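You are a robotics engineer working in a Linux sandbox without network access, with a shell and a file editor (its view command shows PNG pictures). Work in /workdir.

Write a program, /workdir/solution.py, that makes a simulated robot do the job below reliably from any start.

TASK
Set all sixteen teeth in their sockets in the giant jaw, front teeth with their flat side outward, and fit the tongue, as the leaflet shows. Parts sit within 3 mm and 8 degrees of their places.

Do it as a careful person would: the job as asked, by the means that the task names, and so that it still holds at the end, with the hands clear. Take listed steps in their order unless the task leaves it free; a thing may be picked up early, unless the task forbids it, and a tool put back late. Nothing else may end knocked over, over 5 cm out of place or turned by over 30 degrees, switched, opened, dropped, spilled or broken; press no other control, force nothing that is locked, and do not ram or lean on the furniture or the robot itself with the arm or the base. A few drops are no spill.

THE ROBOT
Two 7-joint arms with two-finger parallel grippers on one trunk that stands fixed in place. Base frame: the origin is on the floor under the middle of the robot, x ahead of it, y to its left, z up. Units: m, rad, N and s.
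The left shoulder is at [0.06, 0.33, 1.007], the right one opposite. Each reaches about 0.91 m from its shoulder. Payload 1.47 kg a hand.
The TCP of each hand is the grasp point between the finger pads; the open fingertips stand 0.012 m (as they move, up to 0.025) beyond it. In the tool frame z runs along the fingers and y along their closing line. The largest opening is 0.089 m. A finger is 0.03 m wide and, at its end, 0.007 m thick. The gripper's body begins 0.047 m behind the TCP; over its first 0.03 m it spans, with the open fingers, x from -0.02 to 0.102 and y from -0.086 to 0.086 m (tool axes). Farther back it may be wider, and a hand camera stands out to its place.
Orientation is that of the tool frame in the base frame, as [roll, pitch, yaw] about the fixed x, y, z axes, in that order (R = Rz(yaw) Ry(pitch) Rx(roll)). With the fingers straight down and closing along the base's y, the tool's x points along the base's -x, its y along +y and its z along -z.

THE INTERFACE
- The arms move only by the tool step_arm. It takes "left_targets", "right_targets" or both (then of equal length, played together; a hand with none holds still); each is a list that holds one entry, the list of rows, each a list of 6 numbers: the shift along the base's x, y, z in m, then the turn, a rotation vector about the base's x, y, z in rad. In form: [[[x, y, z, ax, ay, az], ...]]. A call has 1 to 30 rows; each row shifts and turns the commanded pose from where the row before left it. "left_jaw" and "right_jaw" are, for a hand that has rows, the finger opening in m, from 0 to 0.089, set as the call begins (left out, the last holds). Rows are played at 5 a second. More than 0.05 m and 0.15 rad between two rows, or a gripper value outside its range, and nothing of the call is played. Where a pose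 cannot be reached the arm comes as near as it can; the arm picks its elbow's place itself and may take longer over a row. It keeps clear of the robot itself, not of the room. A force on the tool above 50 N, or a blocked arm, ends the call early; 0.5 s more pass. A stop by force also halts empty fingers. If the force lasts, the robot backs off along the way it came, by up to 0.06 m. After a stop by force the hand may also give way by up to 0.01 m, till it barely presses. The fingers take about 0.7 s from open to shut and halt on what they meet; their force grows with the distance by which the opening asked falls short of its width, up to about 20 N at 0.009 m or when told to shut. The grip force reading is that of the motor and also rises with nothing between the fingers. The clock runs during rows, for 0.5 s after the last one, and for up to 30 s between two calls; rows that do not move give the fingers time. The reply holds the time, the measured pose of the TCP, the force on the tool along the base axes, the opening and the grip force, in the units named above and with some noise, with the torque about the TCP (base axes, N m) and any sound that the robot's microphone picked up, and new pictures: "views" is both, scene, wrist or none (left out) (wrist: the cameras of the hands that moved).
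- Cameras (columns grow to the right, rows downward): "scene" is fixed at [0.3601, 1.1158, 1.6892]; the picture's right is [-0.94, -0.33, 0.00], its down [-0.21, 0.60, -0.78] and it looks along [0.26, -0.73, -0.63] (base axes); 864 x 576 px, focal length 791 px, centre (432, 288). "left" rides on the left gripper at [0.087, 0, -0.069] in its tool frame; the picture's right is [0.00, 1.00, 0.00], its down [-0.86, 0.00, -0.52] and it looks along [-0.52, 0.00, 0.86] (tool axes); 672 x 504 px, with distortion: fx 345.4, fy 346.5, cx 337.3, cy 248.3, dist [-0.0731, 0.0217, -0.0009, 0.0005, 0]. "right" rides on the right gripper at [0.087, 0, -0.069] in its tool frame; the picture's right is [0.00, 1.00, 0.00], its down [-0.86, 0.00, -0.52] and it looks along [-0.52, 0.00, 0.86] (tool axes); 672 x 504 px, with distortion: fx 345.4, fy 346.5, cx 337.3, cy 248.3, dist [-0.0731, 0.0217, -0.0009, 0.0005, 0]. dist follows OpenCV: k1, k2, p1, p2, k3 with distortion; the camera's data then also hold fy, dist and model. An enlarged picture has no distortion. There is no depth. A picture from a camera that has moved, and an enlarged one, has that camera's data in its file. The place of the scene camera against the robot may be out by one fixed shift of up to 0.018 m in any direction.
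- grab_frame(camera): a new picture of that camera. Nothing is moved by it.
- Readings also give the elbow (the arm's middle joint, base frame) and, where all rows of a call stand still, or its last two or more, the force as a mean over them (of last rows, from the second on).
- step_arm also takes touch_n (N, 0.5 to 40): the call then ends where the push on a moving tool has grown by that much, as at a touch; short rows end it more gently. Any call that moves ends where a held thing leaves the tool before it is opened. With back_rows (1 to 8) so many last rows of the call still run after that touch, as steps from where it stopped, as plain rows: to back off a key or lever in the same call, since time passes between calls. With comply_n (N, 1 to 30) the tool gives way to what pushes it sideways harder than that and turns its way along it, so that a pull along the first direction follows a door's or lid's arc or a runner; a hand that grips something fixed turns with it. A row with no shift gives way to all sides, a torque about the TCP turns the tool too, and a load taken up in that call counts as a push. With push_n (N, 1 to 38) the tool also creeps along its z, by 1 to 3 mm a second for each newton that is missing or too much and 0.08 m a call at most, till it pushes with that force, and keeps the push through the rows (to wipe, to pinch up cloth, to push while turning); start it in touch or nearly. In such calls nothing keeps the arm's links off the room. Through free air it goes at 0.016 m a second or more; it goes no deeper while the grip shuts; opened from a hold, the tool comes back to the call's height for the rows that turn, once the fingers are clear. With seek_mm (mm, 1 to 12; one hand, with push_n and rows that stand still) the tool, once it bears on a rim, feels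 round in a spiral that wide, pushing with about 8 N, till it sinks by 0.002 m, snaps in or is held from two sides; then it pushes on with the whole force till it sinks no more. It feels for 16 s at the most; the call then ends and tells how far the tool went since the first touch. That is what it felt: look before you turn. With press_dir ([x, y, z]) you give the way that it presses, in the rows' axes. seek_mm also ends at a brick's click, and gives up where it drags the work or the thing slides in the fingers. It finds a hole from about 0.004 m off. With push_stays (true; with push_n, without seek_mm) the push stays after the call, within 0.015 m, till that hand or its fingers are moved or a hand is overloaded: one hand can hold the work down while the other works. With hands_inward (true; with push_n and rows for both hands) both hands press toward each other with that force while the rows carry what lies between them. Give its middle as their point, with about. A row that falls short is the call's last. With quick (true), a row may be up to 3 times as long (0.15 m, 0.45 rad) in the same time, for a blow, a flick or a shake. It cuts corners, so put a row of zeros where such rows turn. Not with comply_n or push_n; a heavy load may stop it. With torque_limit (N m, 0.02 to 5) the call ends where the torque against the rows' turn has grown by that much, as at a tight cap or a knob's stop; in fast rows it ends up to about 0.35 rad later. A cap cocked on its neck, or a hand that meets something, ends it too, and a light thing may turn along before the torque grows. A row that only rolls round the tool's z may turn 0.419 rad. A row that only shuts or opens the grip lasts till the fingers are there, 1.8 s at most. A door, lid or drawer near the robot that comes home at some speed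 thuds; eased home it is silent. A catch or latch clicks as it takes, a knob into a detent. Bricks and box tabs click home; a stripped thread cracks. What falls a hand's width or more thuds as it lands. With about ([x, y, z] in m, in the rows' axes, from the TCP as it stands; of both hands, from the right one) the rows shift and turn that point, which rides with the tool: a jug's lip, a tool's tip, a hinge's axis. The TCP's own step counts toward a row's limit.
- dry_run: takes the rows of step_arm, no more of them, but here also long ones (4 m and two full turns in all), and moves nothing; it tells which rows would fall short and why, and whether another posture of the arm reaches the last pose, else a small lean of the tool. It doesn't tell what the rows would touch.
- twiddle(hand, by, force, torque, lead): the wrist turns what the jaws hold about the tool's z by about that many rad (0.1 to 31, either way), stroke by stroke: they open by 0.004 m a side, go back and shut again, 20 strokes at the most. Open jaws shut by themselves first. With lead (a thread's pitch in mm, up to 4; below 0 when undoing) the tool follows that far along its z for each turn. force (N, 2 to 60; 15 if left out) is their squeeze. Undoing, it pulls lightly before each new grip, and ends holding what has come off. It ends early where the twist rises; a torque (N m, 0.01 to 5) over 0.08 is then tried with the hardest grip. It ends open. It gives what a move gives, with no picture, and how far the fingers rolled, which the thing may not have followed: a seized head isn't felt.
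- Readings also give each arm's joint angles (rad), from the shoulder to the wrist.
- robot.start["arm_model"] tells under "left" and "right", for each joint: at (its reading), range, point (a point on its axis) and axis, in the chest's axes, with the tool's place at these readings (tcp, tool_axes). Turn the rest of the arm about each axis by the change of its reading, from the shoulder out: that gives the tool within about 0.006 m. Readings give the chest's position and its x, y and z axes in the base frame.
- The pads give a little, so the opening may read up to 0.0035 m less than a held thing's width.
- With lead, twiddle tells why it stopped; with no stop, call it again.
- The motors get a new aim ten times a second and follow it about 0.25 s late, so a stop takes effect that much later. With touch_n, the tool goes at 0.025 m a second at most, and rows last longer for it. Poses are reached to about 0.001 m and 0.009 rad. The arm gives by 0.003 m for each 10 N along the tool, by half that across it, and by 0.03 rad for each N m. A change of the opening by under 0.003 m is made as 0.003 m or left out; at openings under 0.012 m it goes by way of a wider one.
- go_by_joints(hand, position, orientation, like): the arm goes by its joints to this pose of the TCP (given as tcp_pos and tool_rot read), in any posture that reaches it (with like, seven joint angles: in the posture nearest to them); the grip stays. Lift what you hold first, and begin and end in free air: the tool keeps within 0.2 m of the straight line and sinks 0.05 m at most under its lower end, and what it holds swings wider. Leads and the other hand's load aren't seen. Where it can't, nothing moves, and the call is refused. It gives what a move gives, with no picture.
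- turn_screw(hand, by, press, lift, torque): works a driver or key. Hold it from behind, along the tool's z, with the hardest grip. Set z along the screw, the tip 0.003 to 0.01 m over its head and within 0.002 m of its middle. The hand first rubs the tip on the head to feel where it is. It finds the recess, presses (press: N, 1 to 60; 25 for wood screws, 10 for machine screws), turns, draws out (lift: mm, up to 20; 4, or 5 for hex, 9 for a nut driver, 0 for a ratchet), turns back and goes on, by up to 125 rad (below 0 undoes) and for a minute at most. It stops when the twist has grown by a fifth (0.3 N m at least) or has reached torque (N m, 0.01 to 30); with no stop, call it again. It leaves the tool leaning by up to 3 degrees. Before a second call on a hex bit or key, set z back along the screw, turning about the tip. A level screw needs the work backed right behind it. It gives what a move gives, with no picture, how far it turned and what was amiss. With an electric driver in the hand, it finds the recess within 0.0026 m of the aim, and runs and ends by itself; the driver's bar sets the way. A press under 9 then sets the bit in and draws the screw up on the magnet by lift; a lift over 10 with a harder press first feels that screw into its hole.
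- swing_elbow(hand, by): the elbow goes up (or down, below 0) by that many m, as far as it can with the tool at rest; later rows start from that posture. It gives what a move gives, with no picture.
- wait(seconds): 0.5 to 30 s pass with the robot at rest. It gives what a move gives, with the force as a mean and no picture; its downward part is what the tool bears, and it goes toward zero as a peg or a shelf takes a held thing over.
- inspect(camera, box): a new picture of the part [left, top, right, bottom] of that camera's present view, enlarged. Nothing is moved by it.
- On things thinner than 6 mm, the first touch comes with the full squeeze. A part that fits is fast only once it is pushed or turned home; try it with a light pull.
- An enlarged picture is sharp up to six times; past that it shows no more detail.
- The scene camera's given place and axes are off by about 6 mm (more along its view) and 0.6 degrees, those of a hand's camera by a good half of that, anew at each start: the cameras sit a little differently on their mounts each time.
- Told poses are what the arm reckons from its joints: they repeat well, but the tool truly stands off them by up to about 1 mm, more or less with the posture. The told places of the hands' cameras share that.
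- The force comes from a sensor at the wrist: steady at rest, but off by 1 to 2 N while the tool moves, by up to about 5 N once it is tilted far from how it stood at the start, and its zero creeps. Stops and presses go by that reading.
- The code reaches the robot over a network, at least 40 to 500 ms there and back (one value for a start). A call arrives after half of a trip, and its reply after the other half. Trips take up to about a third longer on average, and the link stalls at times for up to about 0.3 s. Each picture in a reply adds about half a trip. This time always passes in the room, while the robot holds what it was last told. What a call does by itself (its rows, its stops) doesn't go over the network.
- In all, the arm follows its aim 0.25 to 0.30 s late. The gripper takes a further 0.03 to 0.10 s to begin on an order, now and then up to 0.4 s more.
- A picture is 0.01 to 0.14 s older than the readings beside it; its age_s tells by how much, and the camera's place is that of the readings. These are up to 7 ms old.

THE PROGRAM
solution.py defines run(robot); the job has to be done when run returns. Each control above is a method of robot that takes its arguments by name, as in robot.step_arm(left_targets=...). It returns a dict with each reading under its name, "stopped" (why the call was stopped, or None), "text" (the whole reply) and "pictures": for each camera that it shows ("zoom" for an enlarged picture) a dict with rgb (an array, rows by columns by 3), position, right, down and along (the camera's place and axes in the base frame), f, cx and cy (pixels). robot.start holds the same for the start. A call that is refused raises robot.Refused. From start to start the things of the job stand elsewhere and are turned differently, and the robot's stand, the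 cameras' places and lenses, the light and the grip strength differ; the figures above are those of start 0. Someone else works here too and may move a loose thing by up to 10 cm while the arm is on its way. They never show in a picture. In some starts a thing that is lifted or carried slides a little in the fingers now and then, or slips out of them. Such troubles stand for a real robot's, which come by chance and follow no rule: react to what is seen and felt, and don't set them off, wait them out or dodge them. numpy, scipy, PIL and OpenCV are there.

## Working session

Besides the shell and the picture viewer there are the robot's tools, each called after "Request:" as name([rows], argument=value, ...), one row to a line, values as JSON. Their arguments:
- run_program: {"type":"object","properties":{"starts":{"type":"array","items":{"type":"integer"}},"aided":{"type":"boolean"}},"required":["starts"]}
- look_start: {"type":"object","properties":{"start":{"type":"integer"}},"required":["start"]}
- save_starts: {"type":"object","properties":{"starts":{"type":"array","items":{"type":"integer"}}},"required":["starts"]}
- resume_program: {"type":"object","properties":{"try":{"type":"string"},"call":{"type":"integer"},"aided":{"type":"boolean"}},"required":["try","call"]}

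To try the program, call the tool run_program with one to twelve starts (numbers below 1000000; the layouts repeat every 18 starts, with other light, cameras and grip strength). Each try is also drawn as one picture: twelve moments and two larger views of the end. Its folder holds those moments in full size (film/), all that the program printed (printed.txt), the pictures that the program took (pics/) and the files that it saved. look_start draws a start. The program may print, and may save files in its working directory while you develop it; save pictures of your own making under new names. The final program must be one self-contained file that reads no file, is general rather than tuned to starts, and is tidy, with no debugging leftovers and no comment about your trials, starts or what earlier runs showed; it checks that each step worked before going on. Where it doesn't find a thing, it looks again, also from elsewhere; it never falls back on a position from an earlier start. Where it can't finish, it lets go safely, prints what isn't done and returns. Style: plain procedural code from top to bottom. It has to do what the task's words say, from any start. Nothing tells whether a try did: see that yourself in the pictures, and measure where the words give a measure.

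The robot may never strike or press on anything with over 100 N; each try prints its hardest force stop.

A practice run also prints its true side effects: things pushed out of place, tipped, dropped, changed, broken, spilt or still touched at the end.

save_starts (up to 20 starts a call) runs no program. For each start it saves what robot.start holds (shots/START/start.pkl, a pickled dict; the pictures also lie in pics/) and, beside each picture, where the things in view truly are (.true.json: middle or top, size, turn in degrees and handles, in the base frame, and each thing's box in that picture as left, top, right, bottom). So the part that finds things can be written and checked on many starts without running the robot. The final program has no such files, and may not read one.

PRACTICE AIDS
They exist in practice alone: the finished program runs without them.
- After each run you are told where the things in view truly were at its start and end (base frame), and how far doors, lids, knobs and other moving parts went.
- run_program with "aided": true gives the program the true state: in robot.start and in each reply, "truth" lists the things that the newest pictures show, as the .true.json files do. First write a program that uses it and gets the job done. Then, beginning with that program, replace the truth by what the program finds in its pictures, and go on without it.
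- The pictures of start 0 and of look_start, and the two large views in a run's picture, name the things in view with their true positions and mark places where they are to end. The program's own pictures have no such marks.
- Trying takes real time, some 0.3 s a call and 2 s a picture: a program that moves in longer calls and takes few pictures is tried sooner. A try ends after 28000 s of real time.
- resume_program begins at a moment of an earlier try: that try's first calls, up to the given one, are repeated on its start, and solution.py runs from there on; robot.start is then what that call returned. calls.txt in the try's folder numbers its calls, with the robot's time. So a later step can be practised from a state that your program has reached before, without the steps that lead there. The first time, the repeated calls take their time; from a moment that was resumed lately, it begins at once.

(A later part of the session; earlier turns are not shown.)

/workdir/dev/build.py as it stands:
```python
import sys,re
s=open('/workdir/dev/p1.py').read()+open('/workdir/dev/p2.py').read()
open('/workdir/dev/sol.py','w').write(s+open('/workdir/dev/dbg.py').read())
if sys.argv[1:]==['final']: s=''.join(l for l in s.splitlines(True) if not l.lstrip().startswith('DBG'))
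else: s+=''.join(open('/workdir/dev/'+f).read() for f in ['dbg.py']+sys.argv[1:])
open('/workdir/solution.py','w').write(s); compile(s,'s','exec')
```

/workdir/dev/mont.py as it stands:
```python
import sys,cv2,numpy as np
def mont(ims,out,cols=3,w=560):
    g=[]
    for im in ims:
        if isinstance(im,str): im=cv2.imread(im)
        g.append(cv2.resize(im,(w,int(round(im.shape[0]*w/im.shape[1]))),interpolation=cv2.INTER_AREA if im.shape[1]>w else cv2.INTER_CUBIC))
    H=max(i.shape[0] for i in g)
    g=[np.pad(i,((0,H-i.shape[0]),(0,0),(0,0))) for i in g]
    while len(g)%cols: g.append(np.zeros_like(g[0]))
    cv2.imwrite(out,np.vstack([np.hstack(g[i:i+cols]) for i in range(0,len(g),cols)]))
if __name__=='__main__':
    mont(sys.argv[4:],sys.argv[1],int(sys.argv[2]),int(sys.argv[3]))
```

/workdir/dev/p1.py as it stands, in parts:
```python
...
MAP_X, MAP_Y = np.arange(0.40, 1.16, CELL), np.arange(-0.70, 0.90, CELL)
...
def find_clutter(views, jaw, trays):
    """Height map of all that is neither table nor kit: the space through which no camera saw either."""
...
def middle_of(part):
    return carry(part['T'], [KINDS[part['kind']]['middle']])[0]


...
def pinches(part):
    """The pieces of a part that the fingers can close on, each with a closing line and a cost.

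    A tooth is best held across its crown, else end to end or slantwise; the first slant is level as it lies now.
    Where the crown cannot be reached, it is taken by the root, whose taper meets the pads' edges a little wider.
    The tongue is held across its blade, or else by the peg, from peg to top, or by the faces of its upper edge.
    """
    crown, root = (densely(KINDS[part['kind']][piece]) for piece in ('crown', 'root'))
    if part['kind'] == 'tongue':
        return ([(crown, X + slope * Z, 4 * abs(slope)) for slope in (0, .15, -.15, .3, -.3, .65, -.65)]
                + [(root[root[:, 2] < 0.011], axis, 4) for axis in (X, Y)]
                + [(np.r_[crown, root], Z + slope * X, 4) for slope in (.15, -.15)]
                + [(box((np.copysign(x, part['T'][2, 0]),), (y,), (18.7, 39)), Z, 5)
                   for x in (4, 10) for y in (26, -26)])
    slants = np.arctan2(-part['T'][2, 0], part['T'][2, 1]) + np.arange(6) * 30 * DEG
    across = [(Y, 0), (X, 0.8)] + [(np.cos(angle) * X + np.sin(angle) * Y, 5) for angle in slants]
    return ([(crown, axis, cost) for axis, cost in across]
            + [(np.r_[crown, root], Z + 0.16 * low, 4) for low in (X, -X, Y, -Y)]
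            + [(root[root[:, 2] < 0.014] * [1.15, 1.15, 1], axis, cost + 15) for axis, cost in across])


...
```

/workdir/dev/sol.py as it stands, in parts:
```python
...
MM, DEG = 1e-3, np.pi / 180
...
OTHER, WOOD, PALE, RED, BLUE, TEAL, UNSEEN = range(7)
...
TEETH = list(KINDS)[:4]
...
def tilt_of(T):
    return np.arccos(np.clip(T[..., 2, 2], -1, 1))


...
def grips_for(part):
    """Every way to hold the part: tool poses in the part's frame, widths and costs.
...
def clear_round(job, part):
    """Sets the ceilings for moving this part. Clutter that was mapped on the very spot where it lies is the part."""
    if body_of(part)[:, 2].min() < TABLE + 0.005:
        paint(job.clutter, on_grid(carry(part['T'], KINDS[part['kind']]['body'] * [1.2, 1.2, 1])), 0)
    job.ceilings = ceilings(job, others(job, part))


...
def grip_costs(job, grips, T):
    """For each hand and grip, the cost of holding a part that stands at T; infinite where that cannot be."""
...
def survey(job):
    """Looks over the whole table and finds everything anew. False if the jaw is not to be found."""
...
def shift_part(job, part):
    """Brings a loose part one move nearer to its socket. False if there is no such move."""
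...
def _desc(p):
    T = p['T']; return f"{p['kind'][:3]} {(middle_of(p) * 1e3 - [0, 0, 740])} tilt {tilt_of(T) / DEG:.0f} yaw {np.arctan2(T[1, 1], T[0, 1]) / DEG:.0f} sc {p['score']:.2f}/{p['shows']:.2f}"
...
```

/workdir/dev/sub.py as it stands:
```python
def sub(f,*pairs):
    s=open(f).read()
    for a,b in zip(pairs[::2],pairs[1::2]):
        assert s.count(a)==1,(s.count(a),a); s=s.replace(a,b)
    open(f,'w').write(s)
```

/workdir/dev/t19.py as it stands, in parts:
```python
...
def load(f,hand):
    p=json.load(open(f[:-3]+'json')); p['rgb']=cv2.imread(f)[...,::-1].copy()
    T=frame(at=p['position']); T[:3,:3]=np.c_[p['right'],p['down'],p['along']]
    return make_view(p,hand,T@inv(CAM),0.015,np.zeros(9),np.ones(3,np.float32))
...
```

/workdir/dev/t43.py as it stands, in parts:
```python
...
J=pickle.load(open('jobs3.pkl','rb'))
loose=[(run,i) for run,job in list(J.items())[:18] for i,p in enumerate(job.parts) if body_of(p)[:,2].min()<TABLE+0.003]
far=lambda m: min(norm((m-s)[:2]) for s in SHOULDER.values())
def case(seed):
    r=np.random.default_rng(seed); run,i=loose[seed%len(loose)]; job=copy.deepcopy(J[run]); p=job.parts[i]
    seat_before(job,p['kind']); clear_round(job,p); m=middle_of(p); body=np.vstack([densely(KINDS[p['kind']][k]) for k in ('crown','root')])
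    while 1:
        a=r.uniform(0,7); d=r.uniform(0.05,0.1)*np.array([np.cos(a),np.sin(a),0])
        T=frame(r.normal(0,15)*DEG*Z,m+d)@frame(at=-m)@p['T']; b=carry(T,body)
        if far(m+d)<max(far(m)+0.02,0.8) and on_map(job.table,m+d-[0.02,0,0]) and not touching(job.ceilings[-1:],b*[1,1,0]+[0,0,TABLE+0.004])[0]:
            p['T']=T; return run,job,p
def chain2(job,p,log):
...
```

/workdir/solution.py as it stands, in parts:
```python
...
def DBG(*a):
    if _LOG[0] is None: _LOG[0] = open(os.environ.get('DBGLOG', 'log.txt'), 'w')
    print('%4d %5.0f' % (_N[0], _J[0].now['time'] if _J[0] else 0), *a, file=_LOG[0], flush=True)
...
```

Request:
resume_program(try="032_start127", call=277)

```text
start 127: the program ran to its end; ended at 655 s after 166 calls; force stops 0; side effects: none; picture: runs/034_start127/film.png
truly, at the start (base frame, m): giant jaw middle [0.74, 0.23, 0.762], turned -90.0 degrees; incisor tooth middle [0.644, 0.513, 0.772], turned -90.0 degrees; incisor tooth middle [0.753, 0.587, 0.772], turned 78.0 degrees; incisor tooth middle [0.62, -0.058, 0.767], turned 139.0 degrees; incisor tooth middle [0.62, 0.093, 0.767], turned 103.0 degrees; canine tooth middle [0.704, 0.568, 0.774], turned -90.0 degrees; canine tooth middle [0.664, -0.11, 0.774], turned -90.0 degrees; premolar tooth middle [0.644, 0.457, 0.77], turned -90.0 degrees; premolar tooth middle [0.704, 0.403, 0.77], turned -90.0 degrees; premolar tooth middle [0.665, 0.055, 0.77], turned -90.0 degrees; premolar tooth middle [0.726, 0.094, 0.751], turned -101.0 degrees; molar tooth middle [0.644, 0.568, 0.769], turned -90.0 degrees; molar tooth middle [0.644, 0.403, 0.769], turned -90.0 degrees; molar tooth middle [0.704, 0.513, 0.769], turned -90.0 degrees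; molar tooth middle [0.665, 0.0, 0.769], turned -90.0 degrees; molar tooth middle [0.724, -0.055, 0.769], turned -90.0 degrees
truly, at the end (base frame, m): giant jaw middle [0.74, 0.23, 0.762], turned -90.0 degrees; incisor tooth middle [0.659, 0.221, 0.786], turned -75.0 degrees; incisor tooth middle [0.667, 0.205, 0.786], turned -53.0 degrees; incisor tooth middle [0.659, 0.239, 0.786], turned -104.0 degrees; incisor tooth middle [0.668, 0.255, 0.786], turned -127.0 degrees; canine tooth middle [0.682, 0.27, 0.789], turned -141.0 degrees; canine tooth middle [0.682, 0.19, 0.789], turned -38.0 degrees; premolar tooth middle [0.701, 0.282, 0.784], turned -153.0 degrees; premolar tooth middle [0.723, 0.292, 0.784], turned -159.0 degrees; premolar tooth middle [0.702, 0.178, 0.784], turned -28.0 degrees; premolar tooth middle [0.723, 0.168, 0.784], turned 159.0 degrees; molar tooth middle [0.644, 0.567, 0.769], turned -90.0 degrees; molar tooth middle [0.644, 0.402, 0.769], turned -90.0 degrees; molar tooth middle [0.704, 0.512, 0.769], turned -90.0 degrees; molar tooth middle [0.665, 0.0, 0.769], turned -90.0 degrees; molar tooth middle [0.725, -0.056, 0.769], turned -90.0 degrees
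Not fitted: 6 x molar, 1 x tongue
```

```bash
cd /workdir && cat runs/034_start127/log.txt | cut -c1-230 | grep -v "push option"; P=runs/034_start127/pics; python dev/mont.py v/a.png 6 300 $(ls $P/*zoom.png | sort -V | tail -n +6 | head -30); grep -c OK dev/mc_tooth1.txt dev/mc_tongue1.txt; grep FAIL dev/mc_tooth1.txt dev/mc_tongue1.txt
```

```text
  13   438 sits 0 [0.1 0.2 0.6] [ 0.1  0.1 -0.2] 0.93 65
  13   438 sits 1 [-0.4 -0.1 -0.1] [-0.1 -0.4 -0.1] 0.86 28
  13   438 sits 2 [ 0.  -0.5  1. ] [ 0.4 -0.1  0.2] 0.84 50
  13   438 sits 3 [-0.3 -0.3  0.4] [ 0.5 -0.2  0.2] 0.88 40
  13   438 sits 4 [ 0.2 -0.2  0.5] [0.3 0.3 2. ] 0.84 42
  13   438 sits 5 [-0.3 -0.3  0.2] [ 0.1 -0.4 -0.9] 0.77 63
  13   438 sits 6 [ 0.1 -0.1  0.1] [ 0.3 -0.   0.7] 0.77 60
  13   438 sits 7 [-0.2 -0.2  0.1] [ 0.2 -0.2 -0.7] 0.84 72
  13   438 sits 8 [-0.4  0.   0. ] [ 0.2 -0.5 -0.2] 0.82 73
  13   438 sits 9 [ 0.9 -0.1 -3.1] [0.2 1.1 2. ] 0.11 87
  13   438 sits 10 [-0.1  2.1 -5.4] [-2.5 -0.1 -2.5] 0.22 88
  13   438 sits 11 [-0.3  1.3 -4. ] [-1.6 -0.4  1.1] 0.15 83
  13   438 sits 12 [-0.4  2.  -6.4] [-2.4 -0.5 -1.7] 0.25 80
  13   438 sits 13 [ 0.1  2.  -5.6] [-2.6  0.1  1.4] 0.23 91
  13   438 sits 14 [ 1.2  1.2 -3.7] [-1.5  1.4  0.6] 0.22 90
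  13   438 sits 15 [ 0.7  1.7 -4.9] [-2.2  0.7  0.2] 0.22 101
  13   438 seated {0, 1, 2, 3, 4, 5, 6, 7, 8}
  40   466 SHORT left 2.0 mm 0.2 deg [781.9 207.1 966.8] lean 31 stretch 556 [ 0.3  0.6 -0.2  1.5  0.1  0.6 -0.1]
  45   468 SURVEY jaw [740.1 229.7 740. ] -0.1 trays [(array([695.2, -28.1]), 0), (array([674.3, 484.8]), 0)] m107 m104 m103 m100 m98 m97 p88 t79
  53   486 look pre [713.8  95.6  12.9] tilt 78 yaw 170 sc 0.97/0.84 moved 0.2 2 
  60   493 look pre [713.9  95.6  12.9] tilt 79 yaw 166 sc 0.96/0.84 moved 0.1 1 
  60   493 NOPLAN
  60   493 PUSH left [679.   97.7 770.9] [75.  0.  0.] lean 15
  98   553 SURVEY jaw [740.1 229.7 740. ] -0.1 trays [(array([694.9, -28.6]), 0), (array([675. , 484.9]), 0)] m103 m103 m101 p101 m100 m98 m96 t82 i48
 106   568 look pre [785.2  90.2  12.8] tilt 78 yaw 131 sc 1.03/0.88 moved 0.1 4 
 113   576 look inc [635.6 278.8   8.9] tilt 81 yaw -34 sc 0.42/0.40 moved 5.4 37 
 120   584 look inc [635.7 278.8   9.3] tilt 78 yaw -34 sc 0.37/0.36 moved 4.9 31 
 127   591 look pre [785.3  90.1  13.1] tilt 78 yaw 134 sc 1.10/0.93 moved 0.3 1 
 127   591 PLAN premolar left pinch 1 across 1 inset 8 lean 33>45 cost 10.0 5 None lift 5.0
 130   596 pre pre [785.3  90.2  13.3] tilt 79 yaw 137 sc 1.07/0.92 moved 0.2 1 
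 132   601 gripped 21.7 of 22.2 [1.0, -0.1, 0.9]
 135   610 seat 5 [-0.7  0.3 -0. ] 0.78 77
 136   610 grip [ 0.1 -0.2  0.2] [ 0.2  0.  -0.3] 0.81 
 138   614 lowered, short 1.1 [1.2, 0.3, 0.2]
 148   628 look pre [665.3  53.6  42.9] tilt 0 yaw 180 sc 1.03/0.96 moved 1.0 180 
 148   628 PLAN premolar left pinch 0 across 0.5 inset 8 lean 8>7 cost 0.6 jaw 9 lift 1.0
 151   632 pre pre [665.4  53.7  42.9] tilt 0 yaw 180 sc 1.00/0.97 moved 0.1 0 
 153   637 gripped 25.2 of 25.6 [0.3, 0.6, -0.2]
 156   643 seat jaw [-0.3 -0.1  0. ] 0.84 163
 157   643 grip [-0.3  0.6  0.1] [-0.2 -0.1  0.1] 0.71 
 159   648 lowered, short -0.5 [0.3, 0.2, -0.3]
 162   651 sits 9 [-0.5  0.3  0.1] [-0.3 -0.6  0.1] 0.99 24
 164   655 END cpu 28
dev/mc_tooth1.txt:147
dev/mc_tongue1.txt:57
dev/mc_tooth1.txt:FAIL tooth 15 127 mol [ 776. -149.  755.] tilt 81 far 738 push(0,-14) push(0,-14) inf 45s
dev/mc_tooth1.txt:FAIL tooth 108 105 inc [ 792. -266.  749.] tilt 81 far 734 push(11,-9) push(2,-14) push(-2,-14) push(2,-14) push(-2,-14) inf 63s
dev/mc_tooth1.txt:FAIL tooth 113 111 inc [ 793. -193.  749.] tilt 81 far 745 push(9,-11) push(2,-14) push(-2,-14) push(2,-14) push(-2,-14) push(2,-14) push(-2,-14) 68s
dev/mc_tongue1.txt:FAIL tongue 4 122 ton [843. 368. 762.] tilt 57 far 784 push(5,14) push(-2,14) push(-2,14) push(-5,14) inf 31s
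dev/mc_tongue1.txt:FAIL tongue 30 113 ton [933. 436. 762.] tilt 57 far 879 inf 8s
dev/mc_tongue1.txt:FAIL tongue 46 105 ton [844. 293. 762.] tilt 57 far 785 push(2,14) push(10,28) push(5,14) push(0,-15) inf 42s
```

View /workdir/v/a.png

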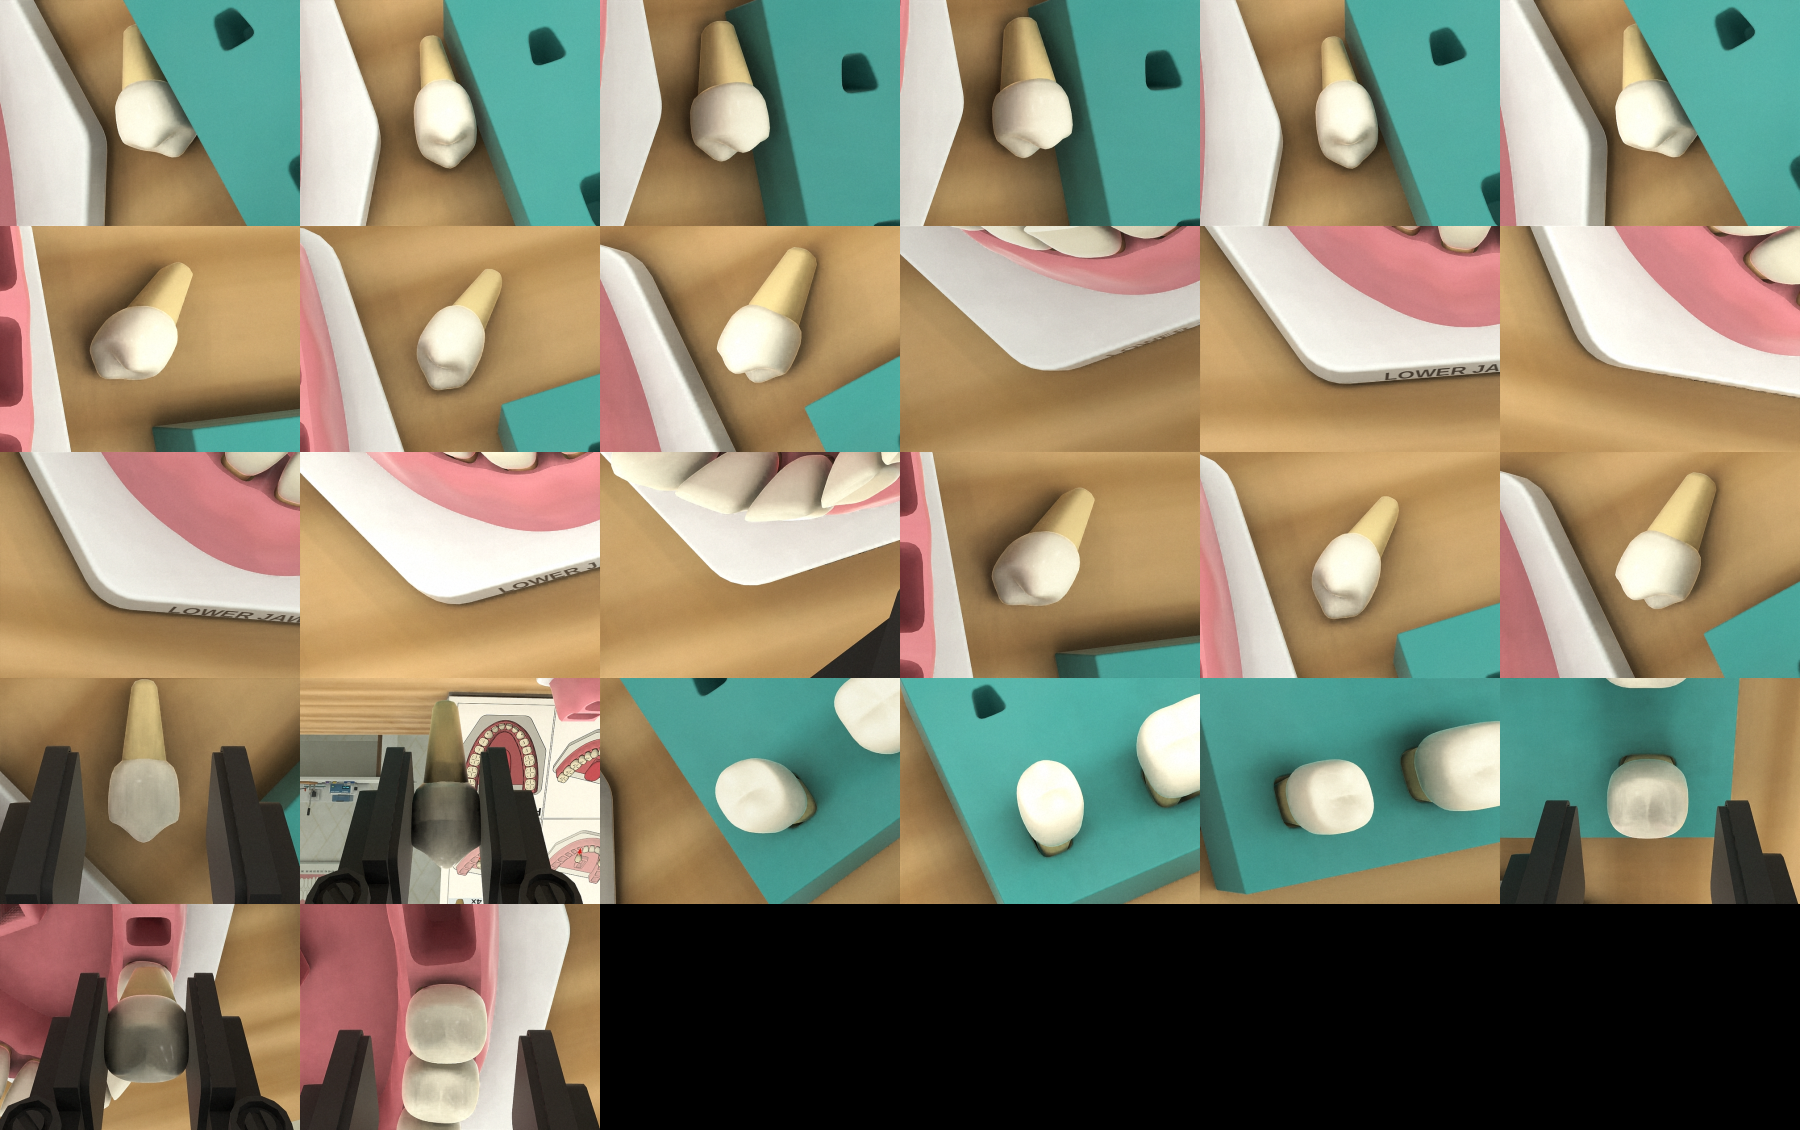

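```bash
cd /workdir/dev && cat > inj_root.py <<'E'


# ---- test: lying teeth are taken by the root, several times
_plan = plan
def plan(job, part, grips, start, barred=(), worst_rest=np.inf):
    if start.shape[1] % 2400 == 0:
        start = start.copy(); start[:, :12 * 2400] = np.inf
        if _round[0] == 2: start[:, 12 * 2400:14 * 2400] = np.inf
        barred = ('jaw', TEAL, BLUE)
    return _plan(job, part, grips, start, barred, worst_rest)
def plan_push(*a): return None
_round = [0]
def assemble(job):
    survey(job)
    for _round[0] in range(3):
        for name in TEETH:
            if job.stale: survey(job)
            for part in [p for p in job.parts if p['kind'] == name and tilt_of(p['T']) > 20 * DEG][:1]: shift_part(job, part)
    return True
E
python build.py inj_root.py
```

```text
(no output)
```

Request:
run_program(starts=[118,121])

```text
start 118: the program ran to its end; ended at 266 s after 124 calls; force stops 0; side effects: none; picture: runs/035_start118/film.png
truly, at the start (base frame, m): giant jaw middle [0.727, 0.125, 0.762], turned -89.0 degrees; incisor tooth middle [0.644, 0.413, 0.772], turned -90.0 degrees; incisor tooth middle [0.704, 0.358, 0.772], turned -90.0 degrees; incisor tooth middle [0.591, -0.157, 0.748], turned -103.0 degrees; incisor tooth middle [0.72, -0.042, 0.772], turned -90.0 degrees; canine tooth middle [0.704, 0.468, 0.774], turned -90.0 degrees; canine tooth middle [0.66, -0.207, 0.774], turned -90.0 degrees; premolar tooth middle [0.604, 0.403, 0.765], turned -8.0 degrees; premolar tooth middle [0.704, 0.303, 0.77], turned -90.0 degrees; premolar tooth middle [0.66, -0.042, 0.77], turned -90.0 degrees; premolar tooth middle [0.72, -0.097, 0.77], turned -90.0 degrees; molar tooth middle [0.859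, 0.448, 0.752], turned -51.0 degrees; molar tooth middle [0.644, 0.303, 0.769], turned -90.0 degrees; molar tooth middle [0.747, 0.479, 0.769], turned 88.0 degrees; molar tooth middle [0.66, -0.097, 0.769], turned -90.0 degrees; molar tooth middle [0.72, -0.152, 0.769], turned -90.0 degrees
truly, at the end (base frame, m): giant jaw middle [0.727, 0.125, 0.762], turned -89.0 degrees; incisor tooth middle [0.644, 0.413, 0.772], turned -90.0 degrees; incisor tooth middle [0.704, 0.358, 0.772], turned -90.0 degrees; incisor tooth middle [0.591, -0.157, 0.748], turned -103.0 degrees; incisor tooth middle [0.72, -0.042, 0.772], turned -90.0 degrees; canine tooth middle [0.704, 0.468, 0.774], turned -90.0 degrees; canine tooth middle [0.66, -0.207, 0.774], turned -90.0 degrees; premolar tooth middle [0.604, 0.403, 0.765], turned -8.0 degrees; premolar tooth middle [0.704, 0.303, 0.77], turned -90.0 degrees; premolar tooth middle [0.66, -0.042, 0.77], turned -90.0 degrees; premolar tooth middle [0.72, -0.097, 0.77], turned -90.0 degrees; molar tooth middle [0.859, 0.448, 0.752], turned -51.0 degrees; molar tooth middle [0.644, 0.303, 0.769], turned -90.0 degrees; molar tooth middle [0.747, 0.479, 0.769], turned 88.0 degrees; molar tooth middle [0.66, -0.097, 0.769], turned -90.0 degrees; molar tooth middle [0.72, -0.152, 0.769], turned -90.0 degrees
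Not fitted: 4 x incisor, 2 x canine, 4 x premolar, 6 x molar, 1 x tongue

start 121: the program ran to its end; ended at 164 s after 105 calls; force stops 0; side effects: none; picture: runs/035_start121/film.png
truly, at the start (base frame, m): giant jaw middle [0.74, 0.13, 0.762], turned -90.0 degrees; incisor tooth middle [0.644, 0.413, 0.772], turned -90.0 degrees; incisor tooth middle [0.759, 0.474, 0.772], turned -99.0 degrees; incisor tooth middle [0.758, -0.046, 0.767], turned 177.0 degrees; incisor tooth middle [0.623, -0.016, 0.767], turned 171.0 degrees; canine tooth middle [0.704, 0.468, 0.774], turned -90.0 degrees; canine tooth middle [0.66, -0.207, 0.774], turned -90.0 degrees; premolar tooth middle [0.644, 0.357, 0.77], turned -90.0 degrees; premolar tooth middle [0.704, 0.303, 0.77], turned -90.0 degrees; premolar tooth middle [0.597, -0.075, 0.748], turned -3.0 degrees; premolar tooth middle [0.72, -0.098, 0.77], turned -90.0 degrees; molar tooth middle [0.644, 0.468, 0.769], turned -90.0 degrees; molar tooth middle [0.644, 0.303, 0.769], turned -90.0 degrees; molar tooth middle [0.704, 0.413, 0.769], turned -90.0 degrees; molar tooth middle [0.66, -0.098, 0.769], turned -90.0 degrees; molar tooth middle [0.72, -0.153, 0.769], turned -90.0 degrees
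truly, at the end (base frame, m): giant jaw middle [0.74, 0.13, 0.762], turned -90.0 degrees; incisor tooth middle [0.644, 0.413, 0.772], turned -90.0 degrees; incisor tooth middle [0.759, 0.474, 0.772], turned -99.0 degrees; incisor tooth middle [0.758, -0.046, 0.767], turned 177.0 degrees; incisor tooth middle [0.623, -0.016, 0.767], turned 171.0 degrees; canine tooth middle [0.704, 0.468, 0.774], turned -90.0 degrees; canine tooth middle [0.66, -0.207, 0.774], turned -90.0 degrees; premolar tooth middle [0.644, 0.357, 0.77], turned -90.0 degrees; premolar tooth middle [0.704, 0.303, 0.77], turned -90.0 degrees; premolar tooth middle [0.597, -0.075, 0.748], turned -3.0 degrees; premolar tooth middle [0.72, -0.098, 0.77], turned -90.0 degrees; molar tooth middle [0.644, 0.468, 0.769], turned -90.0 degrees; molar tooth middle [0.644, 0.303, 0.769], turned -90.0 degrees; molar tooth middle [0.704, 0.413, 0.769], turned -90.0 degrees; molar tooth middle [0.66, -0.098, 0.769], turned -90.0 degrees; molar tooth middle [0.72, -0.153, 0.769], turned -90.0 degrees
Not fitted: 4 x incisor, 2 x canine, 4 x premolar, 6 x molar, 1 x tongue
```

```bash
cd /workdir && cat runs/035_start118/log.txt runs/035_start121/log.txt | cut -c1-200; cd dev; python - <<'E'
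from t43 import *
for run in ('030_start118','030_start121'):
    job=J[run]
    for p in job.parts:
        if tilt_of(p['T'])>0.5:
            clear_round(job,p); G=grips_for(p); c=grip_costs(job,G,p['T'])
            print(sol._desc(p)); print(np.bincount(np.flatnonzero(np.isfinite(c).any(0))//2400,minlength=20)); print(np.bincount(np.flatnonzero(np.isfinite(G['cost']))//2400,minlength=20)); print(np.bincount(np.flatnonzero(np.isfinite(c+G['cost']).any(0))//2400,minlength=20))
E
```

```text
  49    68 SHORT right 2.1 mm 0.1 deg [709.8  73.5 913.1] lean 21 stretch 615 [0.5 0.9 0.  1.  0.  0.9 1.3]
  60    82 calibrated [0.4, 0.3, 0.4, 0.5, 0.3, 0.3, 0.3, 0.5, 0.4, None, 0.4, None, 0.5, 0.7, 2.0, 0.4, None, 0.4, None, 0.5, 1.9, 0.4, 0.5, 0.7, 0.5, None, 0.5, None] [-0.1  0.2  0.4 -5.   1.7  5.4 
  60    82 SURVEY jaw [725.6 124.8 740. ] 0.8 trays [(array([ 689.4, -124.8]), 0), (array([673.1, 385.4]), 0)] i100 p99 p99 p96 m94 m93 i93 i93 c93 p92 m92 c91 i90 m90 m87 t73 m57
  67   104 look inc [ 577.6 -154.     9.7] tilt 81 yaw 172 sc 1.12/0.96 moved 0.5 2 
  75   116 look mol [867.7 455.7  14.6] tilt 76 yaw -160 sc 0.80/0.70 moved 0.4 179 
  83   127 look inc [ 577.8 -153.9    9.6] tilt 81 yaw 172 sc 1.13/0.97 moved 0.2 0 
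  83   127 NOPLAN
  91   150 look mol [867.7 455.9  14.5] tilt 76 yaw -163 sc 0.81/0.71 moved 0.2 1 
  91   150 NOPLAN
  99   175 look inc [ 577.7 -154.1    9.9] tilt 82 yaw 170 sc 1.08/0.92 moved 0.4 1 
  99   175 NOPLAN
 107   198 look mol [867.7 456.   14.5] tilt 77 yaw -165 sc 0.79/0.70 moved 0.1 1 
 107   198 NOPLAN
 115   225 look inc [ 577.7 -154.     9.6] tilt 81 yaw 172 sc 1.10/0.94 moved 0.3 1 
 115   225 NOPLAN
 123   248 look mol [867.7 455.9  14.5] tilt 76 yaw -164 sc 0.80/0.71 moved 0.1 1 
 123   248 NOPLAN
 124   266 END cpu 93
  60    70 calibrated [0.3, 0.4, 0.3, 0.3, 0.4, 0.3, 0.3, 0.3, 0.4, None, 0.6, None, 0.5, 0.7, 2.0, 0.6, None, 0.5, None, 0.5, 1.8, 0.5, 0.4, 0.7, 0.4, None, 0.4, None] [ 0.1  0.2 -0.4 -1.8  0.3  3.2 
  60    70 SURVEY jaw [739.3 131.4 740.1] 0.0 trays [(array([ 690.2, -123.7]), 0), (array([673.4, 386.6]), 0)] i104 i101 i100 p99 p99 p98 c97 m97 i97 m96 c95 m94 m93 m92 p89 m87 t75 i54
  67    88 look pre [584.6 -75.4  10.4] tilt 79 yaw 95 sc 1.04/0.87 moved 0.4 175 
  75    99 look inc [1005.   479.3   10.2] tilt 78 yaw 12 sc 0.41/0.36 moved 1.5 8 
  82   105 look inc [1005.4  479.2    9.9] tilt 78 yaw 15 sc 0.42/0.39 moved 1.9 13 
  90   115 look pre [584.5 -75.4  10.3] tilt 79 yaw 95 sc 1.03/0.87 moved 0.1 0 
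  90   115 NOPLAN
  97   132 look pre [584.4 -75.3  10.4] tilt 79 yaw 95 sc 0.99/0.83 moved 0.2 2 
  97   132 NOPLAN
 104   150 look pre [584.4 -75.2  10.5] tilt 79 yaw 96 sc 1.05/0.88 moved 0.1 2 
 104   150 NOPLAN
 105   164 END cpu 45
inc [ 577.4 -153.5    9.6] tilt 84 yaw 170 sc 0.99/0.87
[  0 135 137   0   0   0   0   0   0   0   0   0   0   2   4   0   0   0   0   0]
[2400 2400 2400 2400 2400 2400 2400 2400 2400 2400 2400 2400  798  810  810  662  818  798  818  666]
[  0 135 137   0   0   0   0   0   0   0   0   0   0   2   2   0   0   0   0   0]
mol [867.8 455.9  14.6] tilt 77 yaw -165 sc 0.84/0.74
[ 0 20 14  0  0  0  0  0  0  0  0  0  0  6  6  0  0  0  0  0]
[2400 2400 2400 2400 2400 2400 2400 2400 2400 2400 2400 2400  614  630  518  630  426  398  498  646]
[ 0 20 14  0  0  0  0  0  0  0  0  0  0  0  0  0  0  0  0  0]
pre [584.  -75.2  10.7] tilt 79 yaw -85 sc 0.88/0.74
[198   0 230   0   0   0   0   0   0   0   0   0  26   0  30   0   0   0   0   0]
[2400 2400 2400 2400 2400 2400 2400 2400 2400 2400 2400 2400  678  650  650  638  518  574  542  654]
[198   0 230   0   0   0   0   0   0   0   0   0   0   0   0   0   0   0   0   0]
```

```bash
cd /workdir/dev && python - <<'E'
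from sub import sub
sub('p1.py',
'''    Where the crown cannot be reached, it is taken by the root, whose taper meets the pads' edges a little wider.
''',
'''    Standing on its crown, it can also be taken by the root, whose taper meets the pads' edges a little wider.
''',
'''axis, cost + 15) for axis, cost in across])''',
'''axis, cost + 15) for axis, cost in across
               if tilt_of(part['T']) > 150 * DEG])''')
E
python build.py final; python - <<'E'
from t43 import *
job=pickle.load(open('jobs.pkl','rb'))['028_start111']
job.failures=[]; job.stale=False
p=[p for p in job.parts if p['kind']=='tongue'][0]; print(sol._desc(p),far(middle_of(p)))
low=(job.clutter<0.081)&(MAP_Y>0.5)&(MAP_X<0.85)[:,None]; job.clutter[low]=np.minimum(job.clutter[low],0.06)
log=[]; print(chain2(job,p,log),log)
job,S=pickle.load(open('job126.pkl','rb')); job.clutter,job.table=find_clutter(S,job.jaw,job.trays); p=job.parts[15]; log=[]; print(chain2(job,p,log),log)
G=grips_for(p); c=grip_costs(job,G,p['T'])+G['cost']; ok=np.isfinite(c[0]); print(np.bincount(np.flatnonzero(ok)//2400), np.unique(G['width'][ok])*1e3)
E
cat > t44.py <<'E'
# Monte Carlo: the far molars, moved
from t43 import *
import t43
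t43.loose[:]=[(r,i) for r,i in loose if far(middle_of(J[r].parts[i]))>0.775]
for seed in range(int(sys.argv[1]),90,2):
    run,job,p=case(seed); m=middle_of(p); s='%d %s %s %s tilt %.0f far %.0f'%(seed,run[9:],p['kind'][:3],(m*1e3).round(),tilt_of(p['T'])/DEG,far(m)*1e3)
    log=[]; t=time.time(); ok=chain2(job,p,log); print('OK  ' if ok else 'FAIL',s,*log,'%.0fs'%(time.time()-t),flush=True)
E
(nohup python t44.py 0 > mc_far0.txt 2>&1 &); (nohup python t44.py 1 > mc_far1.txt 2>&1 &); sleep 500; cat mc_far0.txt mc_far1.txt
```

```text
ton [846.2 612.2  21.5] tilt 59 yaw 65 sc 0.90/0.85 0.8352872248418868
False ['push(7,12)', 'inf']
True ['48', 'pinch 18 table']
[ 0  0  0  0  0  0  0  0  0  0  0  0  0  0  0  0  0  1 12  3] [24.1 27.4 28.2]
OK   0 107 mol [856. 314. 757.] tilt 77 far 796 13 pinch 0 table 8s
OK   2 118 mol [851. 519. 755.] tilt 77 far 813 20 pinch 1 table 9s
OK   4 108 mol [848. 449. 752.] tilt 178 far 796 20 pinch 0 table 13s
OK   6 107 mol [848. 320. 757.] tilt 77 far 788 13 pinch 0 table 8s
OK   8 118 mol [858. 537. 755.] tilt 77 far 824 27 pinch 2 table 8s
OK   10 108 mol [896. 408. 752.] tilt 178 far 839 22 pinch 0 table 14s
OK   12 107 mol [845. 465. 757.] tilt 77 far 797 12 pinch 0 table 8s
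OK   14 118 mol [852. 371. 755.] tilt 77 far 793 19 pinch 1 table 8s
OK   16 108 mol [837. 447. 752.] tilt 178 far 786 20 pinch 0 table 13s
OK   18 107 mol [857. 357. 757.] tilt 77 far 798 13 pinch 0 table 7s
OK   20 118 mol [840. 524. 755.] tilt 77 far 804 19 pinch 1 table 8s
OK   22 108 mol [835. 532. 752.] tilt 178 far 801 31 pinch 1 table 13s
OK   24 107 mol [750. 415. 757.] tilt 77 far 696 20 pinch 10 table 9s
OK   26 118 mol [852. 400. 755.] tilt 77 far 795 push(-10,28) 19 pinch 1 table 19s
OK   28 108 mol [842. 539. 752.] tilt 178 far 809 37 pinch 12 table 14s
OK   30 107 mol [780. 415. 757.] tilt 77 far 725 19 pinch 11 table 9s
OK   32 118 mol [814. 521. 755.] tilt 77 far 778 push(30,0) 20 pinch 1 table 20s
OK   34 108 mol [874. 426. 752.] tilt 178 far 820 22 pinch 0 table 16s
OK   36 107 mol [855. 331. 757.] tilt 77 far 795 12 pinch 0 table 9s
OK   38 118 mol [842. 363. 755.] tilt 77 far 783 push(0,-30) 19 pinch 1 table 21s
OK   40 108 mol [907. 448. 752.] tilt 178 far 855 37 pinch 3 table 17s
OK   42 107 mol [845. 459. 757.] tilt 77 far 795 12 pinch 0 table 9s
OK   44 118 mol [838. 535. 755.] tilt 77 far 804 push(0,-30) 18 pinch 1 table 21s
OK   46 108 mol [851. 409. 752.] tilt 178 far 795 29 pinch 1 table 16s
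OK   48 107 mol [848. 328. 757.] tilt 77 far 788 12 pinch 0 table 10s
OK   50 118 mol [839. 551. 755.] tilt 77 far 810 push(11,9) push(0,-50) 19 pinch 1 table 31s
OK   52 108 mol [855. 427. 752.] tilt 178 far 800 20 pinch 0 table 16s
OK   54 107 mol [854. 358. 757.] tilt 77 far 795 12 pinch 0 table 9s
OK   56 118 mol [855. 506. 755.] tilt 77 far 814 19 pinch 1 table 10s
OK   58 108 mol [833. 578. 752.] tilt 178 far 812 37 pinch 2 table 16s
OK   60 107 mol [781. 416. 757.] tilt 77 far 726 19 pinch 11 table 9s
OK   62 118 mol [831. 532. 755.] tilt 77 far 797 push(0,-15) 28 pinch 2 table 21s
OK   64 108 mol [828. 573. 752.] tilt 178 far 806 28 pinch 0 table 17s
OK   66 107 mol [847. 461. 757.] tilt 77 far 798 13 pinch 0 table 9s
OK   68 118 mol [849. 362. 755.] tilt 77 far 790 18 pinch 1 table 9s
OK   70 108 mol [809. 539. 752.] tilt 178 far 777 push(19,22) 27 pinch 0 table 32s
OK   72 107 mol [852. 319. 757.] tilt 77 far 792 12 pinch 0 table 9s
OK   1 108 mol [825. 566. 752.] tilt 178 far 801 43 pinch 12 table 14s
OK   3 107 mol [850. 345. 757.] tilt 77 far 790 13 pinch 0 table 8s
OK   5 118 mol [846. 504. 755.] tilt 77 far 805 18 pinch 1 table 8s
OK   7 108 mol [854. 410. 752.] tilt 178 far 798 20 pinch 0 table 13s
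OK   9 107 mol [853. 361. 757.] tilt 77 far 793 12 pinch 0 table 8s
OK   11 118 mol [844. 392. 755.] tilt 77 far 786 18 pinch 1 table 8s
OK   13 108 mol [872. 552. 752.] tilt 178 far 841 35 pinch 3 table 14s
OK   15 107 mol [848. 319. 757.] tilt 77 far 788 12 pinch 0 table 8s
OK   17 118 mol [851. 534. 755.] tilt 77 far 817 24 pinch 1 table 8s
OK   19 108 mol [808. 521. 752.] tilt 178 far 772 push(68,12) 22 pinch 0 table 29s
OK   21 107 mol [847. 349. 757.] tilt 77 far 787 13 pinch 0 table 9s
OK   23 118 mol [858. 380. 755.] tilt 77 far 799 20 pinch 1 table 9s
OK   25 108 mol [843. 526. 752.] tilt 178 far 807 27 pinch 0 table 14s
OK   27 107 mol [847. 345. 757.] tilt 77 far 787 13 pinch 0 table 8s
OK   29 118 mol [852. 510. 755.] tilt 77 far 812 19 pinch 1 table 9s
OK   31 108 mol [844. 568. 752.] tilt 178 far 819 37 pinch 12 table 17s
OK   33 107 mol [857. 320. 757.] tilt 77 far 797 13 pinch 0 table 10s
OK   35 118 mol [872. 512. 755.] tilt 77 far 832 19 pinch 1 table 10s
OK   37 108 mol [903. 418. 752.] tilt 178 far 848 34 pinch 2 table 16s
OK   39 107 mol [841. 471. 757.] tilt 77 far 794 push(19,22) 14 pinch 0 table 20s
OK   41 118 mol [837. 375. 755.] tilt 77 far 779 push(0,-49) 19 pinch 1 table 21s
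OK   43 108 mol [878. 448. 752.] tilt 178 far 826 22 pinch 0 table 17s
OK   45 107 mol [849. 340. 757.] tilt 77 far 789 13 pinch 0 table 9s
OK   47 118 mol [865. 383. 755.] tilt 77 far 807 push(-17,-46) 18 pinch 1 table 20s
OK   49 108 mol [820. 545. 752.] tilt 178 far 789 27 pinch 0 table 16s
OK   51 107 mol [838. 463. 757.] tilt 77 far 789 12 pinch 0 table 9s
OK   53 118 mol [866. 375. 755.] tilt 77 far 807 push(-8,49) 19 pinch 1 table 21s
OK   55 108 mol [882. 574. 752.] tilt 178 far 858 49 pinch 14 table 16s
OK   57 107 mol [858. 361. 757.] tilt 77 far 799 12 pinch 0 table 10s
OK   59 118 mol [860. 395. 755.] tilt 77 far 803 push(-8,49) 19 pinch 1 table 21s
OK   61 108 mol [903. 430. 752.] tilt 178 far 849 34 pinch 2 table 16s
OK   63 107 mol [860. 335. 757.] tilt 77 far 800 13 pinch 0 table 9s
OK   65 118 mol [845. 405. 755.] tilt 77 far 789 18 pinch 1 table 10s
OK   67 108 mol [831. 513. 752.] tilt 178 far 792 27 pinch 0 table 15s
OK   69 107 mol [858. 361. 757.] tilt 77 far 799 13 pinch 0 table 9s
OK   71 118 mol [852. 531. 755.] tilt 77 far 817 20 pinch 1 table 10s
OK   73 108 mol [904. 449. 752.] tilt 178 far 852 34 pinch 2 table 16s
OK   75 107 mol [840. 467. 757.] tilt 77 far 792 14 pinch 0 table 9s
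```

```bash
cd /workdir && sleep 100; cat dev/mc_far0.txt dev/mc_far1.txt | cut -c1-4 | sort | uniq -c; pkill -f t44.py; python dev/build.py final; awk 'length>120' solution.py; grep -c "DBG" solution.py; diff dev/final_032.py solution.py; cp solution.py dev/final_036.py; cp dev/p1.py dev/p1_v9.py; cp dev/p2.py dev/p2_v9.py
```

```text
      1 FAIL
     89 OK  
0
463a464,474
> def top_of(views, patch):
>     """How high a low thing on this patch of the map may be. The views agree best at the level of a flat top."""
>     levels, discord = np.arange(0.03, LOW_CLUTTER, 0.005), []
>     tints = [np.where(v['hidden'], np.nan, coolness(v['rgb'] * v['gain'])) for v in views]
>     for z in levels:
>         seen = np.ma.masked_invalid([on_plane(v, tint, TABLE + z, np.nan)[patch] for v, tint in zip(views, tints)])
>         discord.append(seen.std(0)[seen.count(0) >= 4].filled().sum())
>     best = np.argmin(discord)
>     return levels[best] + 0.005 if discord[best] < 0.7 * min(discord[0], discord[-1]) else LOW_CLUTTER
> 
> 
489a501
>         top = 1 if is_leaflet else top_of(views, ndimage.binary_erosion(things == k, iterations=3))
491c503
<         clutter[footprint] = np.minimum(height, 1 if is_leaflet else LOW_CLUTTER)[footprint]
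---
>         clutter[footprint] = np.minimum(height, top)[footprint]
651a664,665
>     if colour == RED:    # the tongue cannot lie on the narrow mounts that take its peg
>         surface = ndimage.grey_opening(surface, 11)
678c692
<     """All parts but the known ones, the surest first."""
---
>     """All parts but the known ones, the surest first. Clutter is left out, for the print on it can pass for teeth."""
681c695
<         for middle in blob_middles(views, colour, surface, table, size)[:36]:
---
>         for middle in blob_middles(views, colour, surface, table & (surface < 0.05), size)[:36]:
755a770
>     Standing on its crown, it can also be taken by the root, whose taper meets the pads' edges a little wider.
766,767c781,785
<     return ([(crown, Y, 0), (crown, X, 0.8)] + [(np.r_[crown, root], Z + 0.16 * low, 4) for low in (X, -X, Y, -Y)]
<             + [(crown, np.cos(angle) * X + np.sin(angle) * Y, 5) for angle in slants])
---
>     across = [(Y, 0), (X, 0.8)] + [(np.cos(angle) * X + np.sin(angle) * Y, 5) for angle in slants]
>     return ([(crown, axis, cost) for axis, cost in across]
>             + [(np.r_[crown, root], Z + 0.16 * low, 4) for low in (X, -X, Y, -Y)]
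>             + [(root[root[:, 2] < 0.014] * [1.15, 1.15, 1], axis, cost + 15) for axis, cost in across
>                if tilt_of(part['T']) > 150 * DEG])
```

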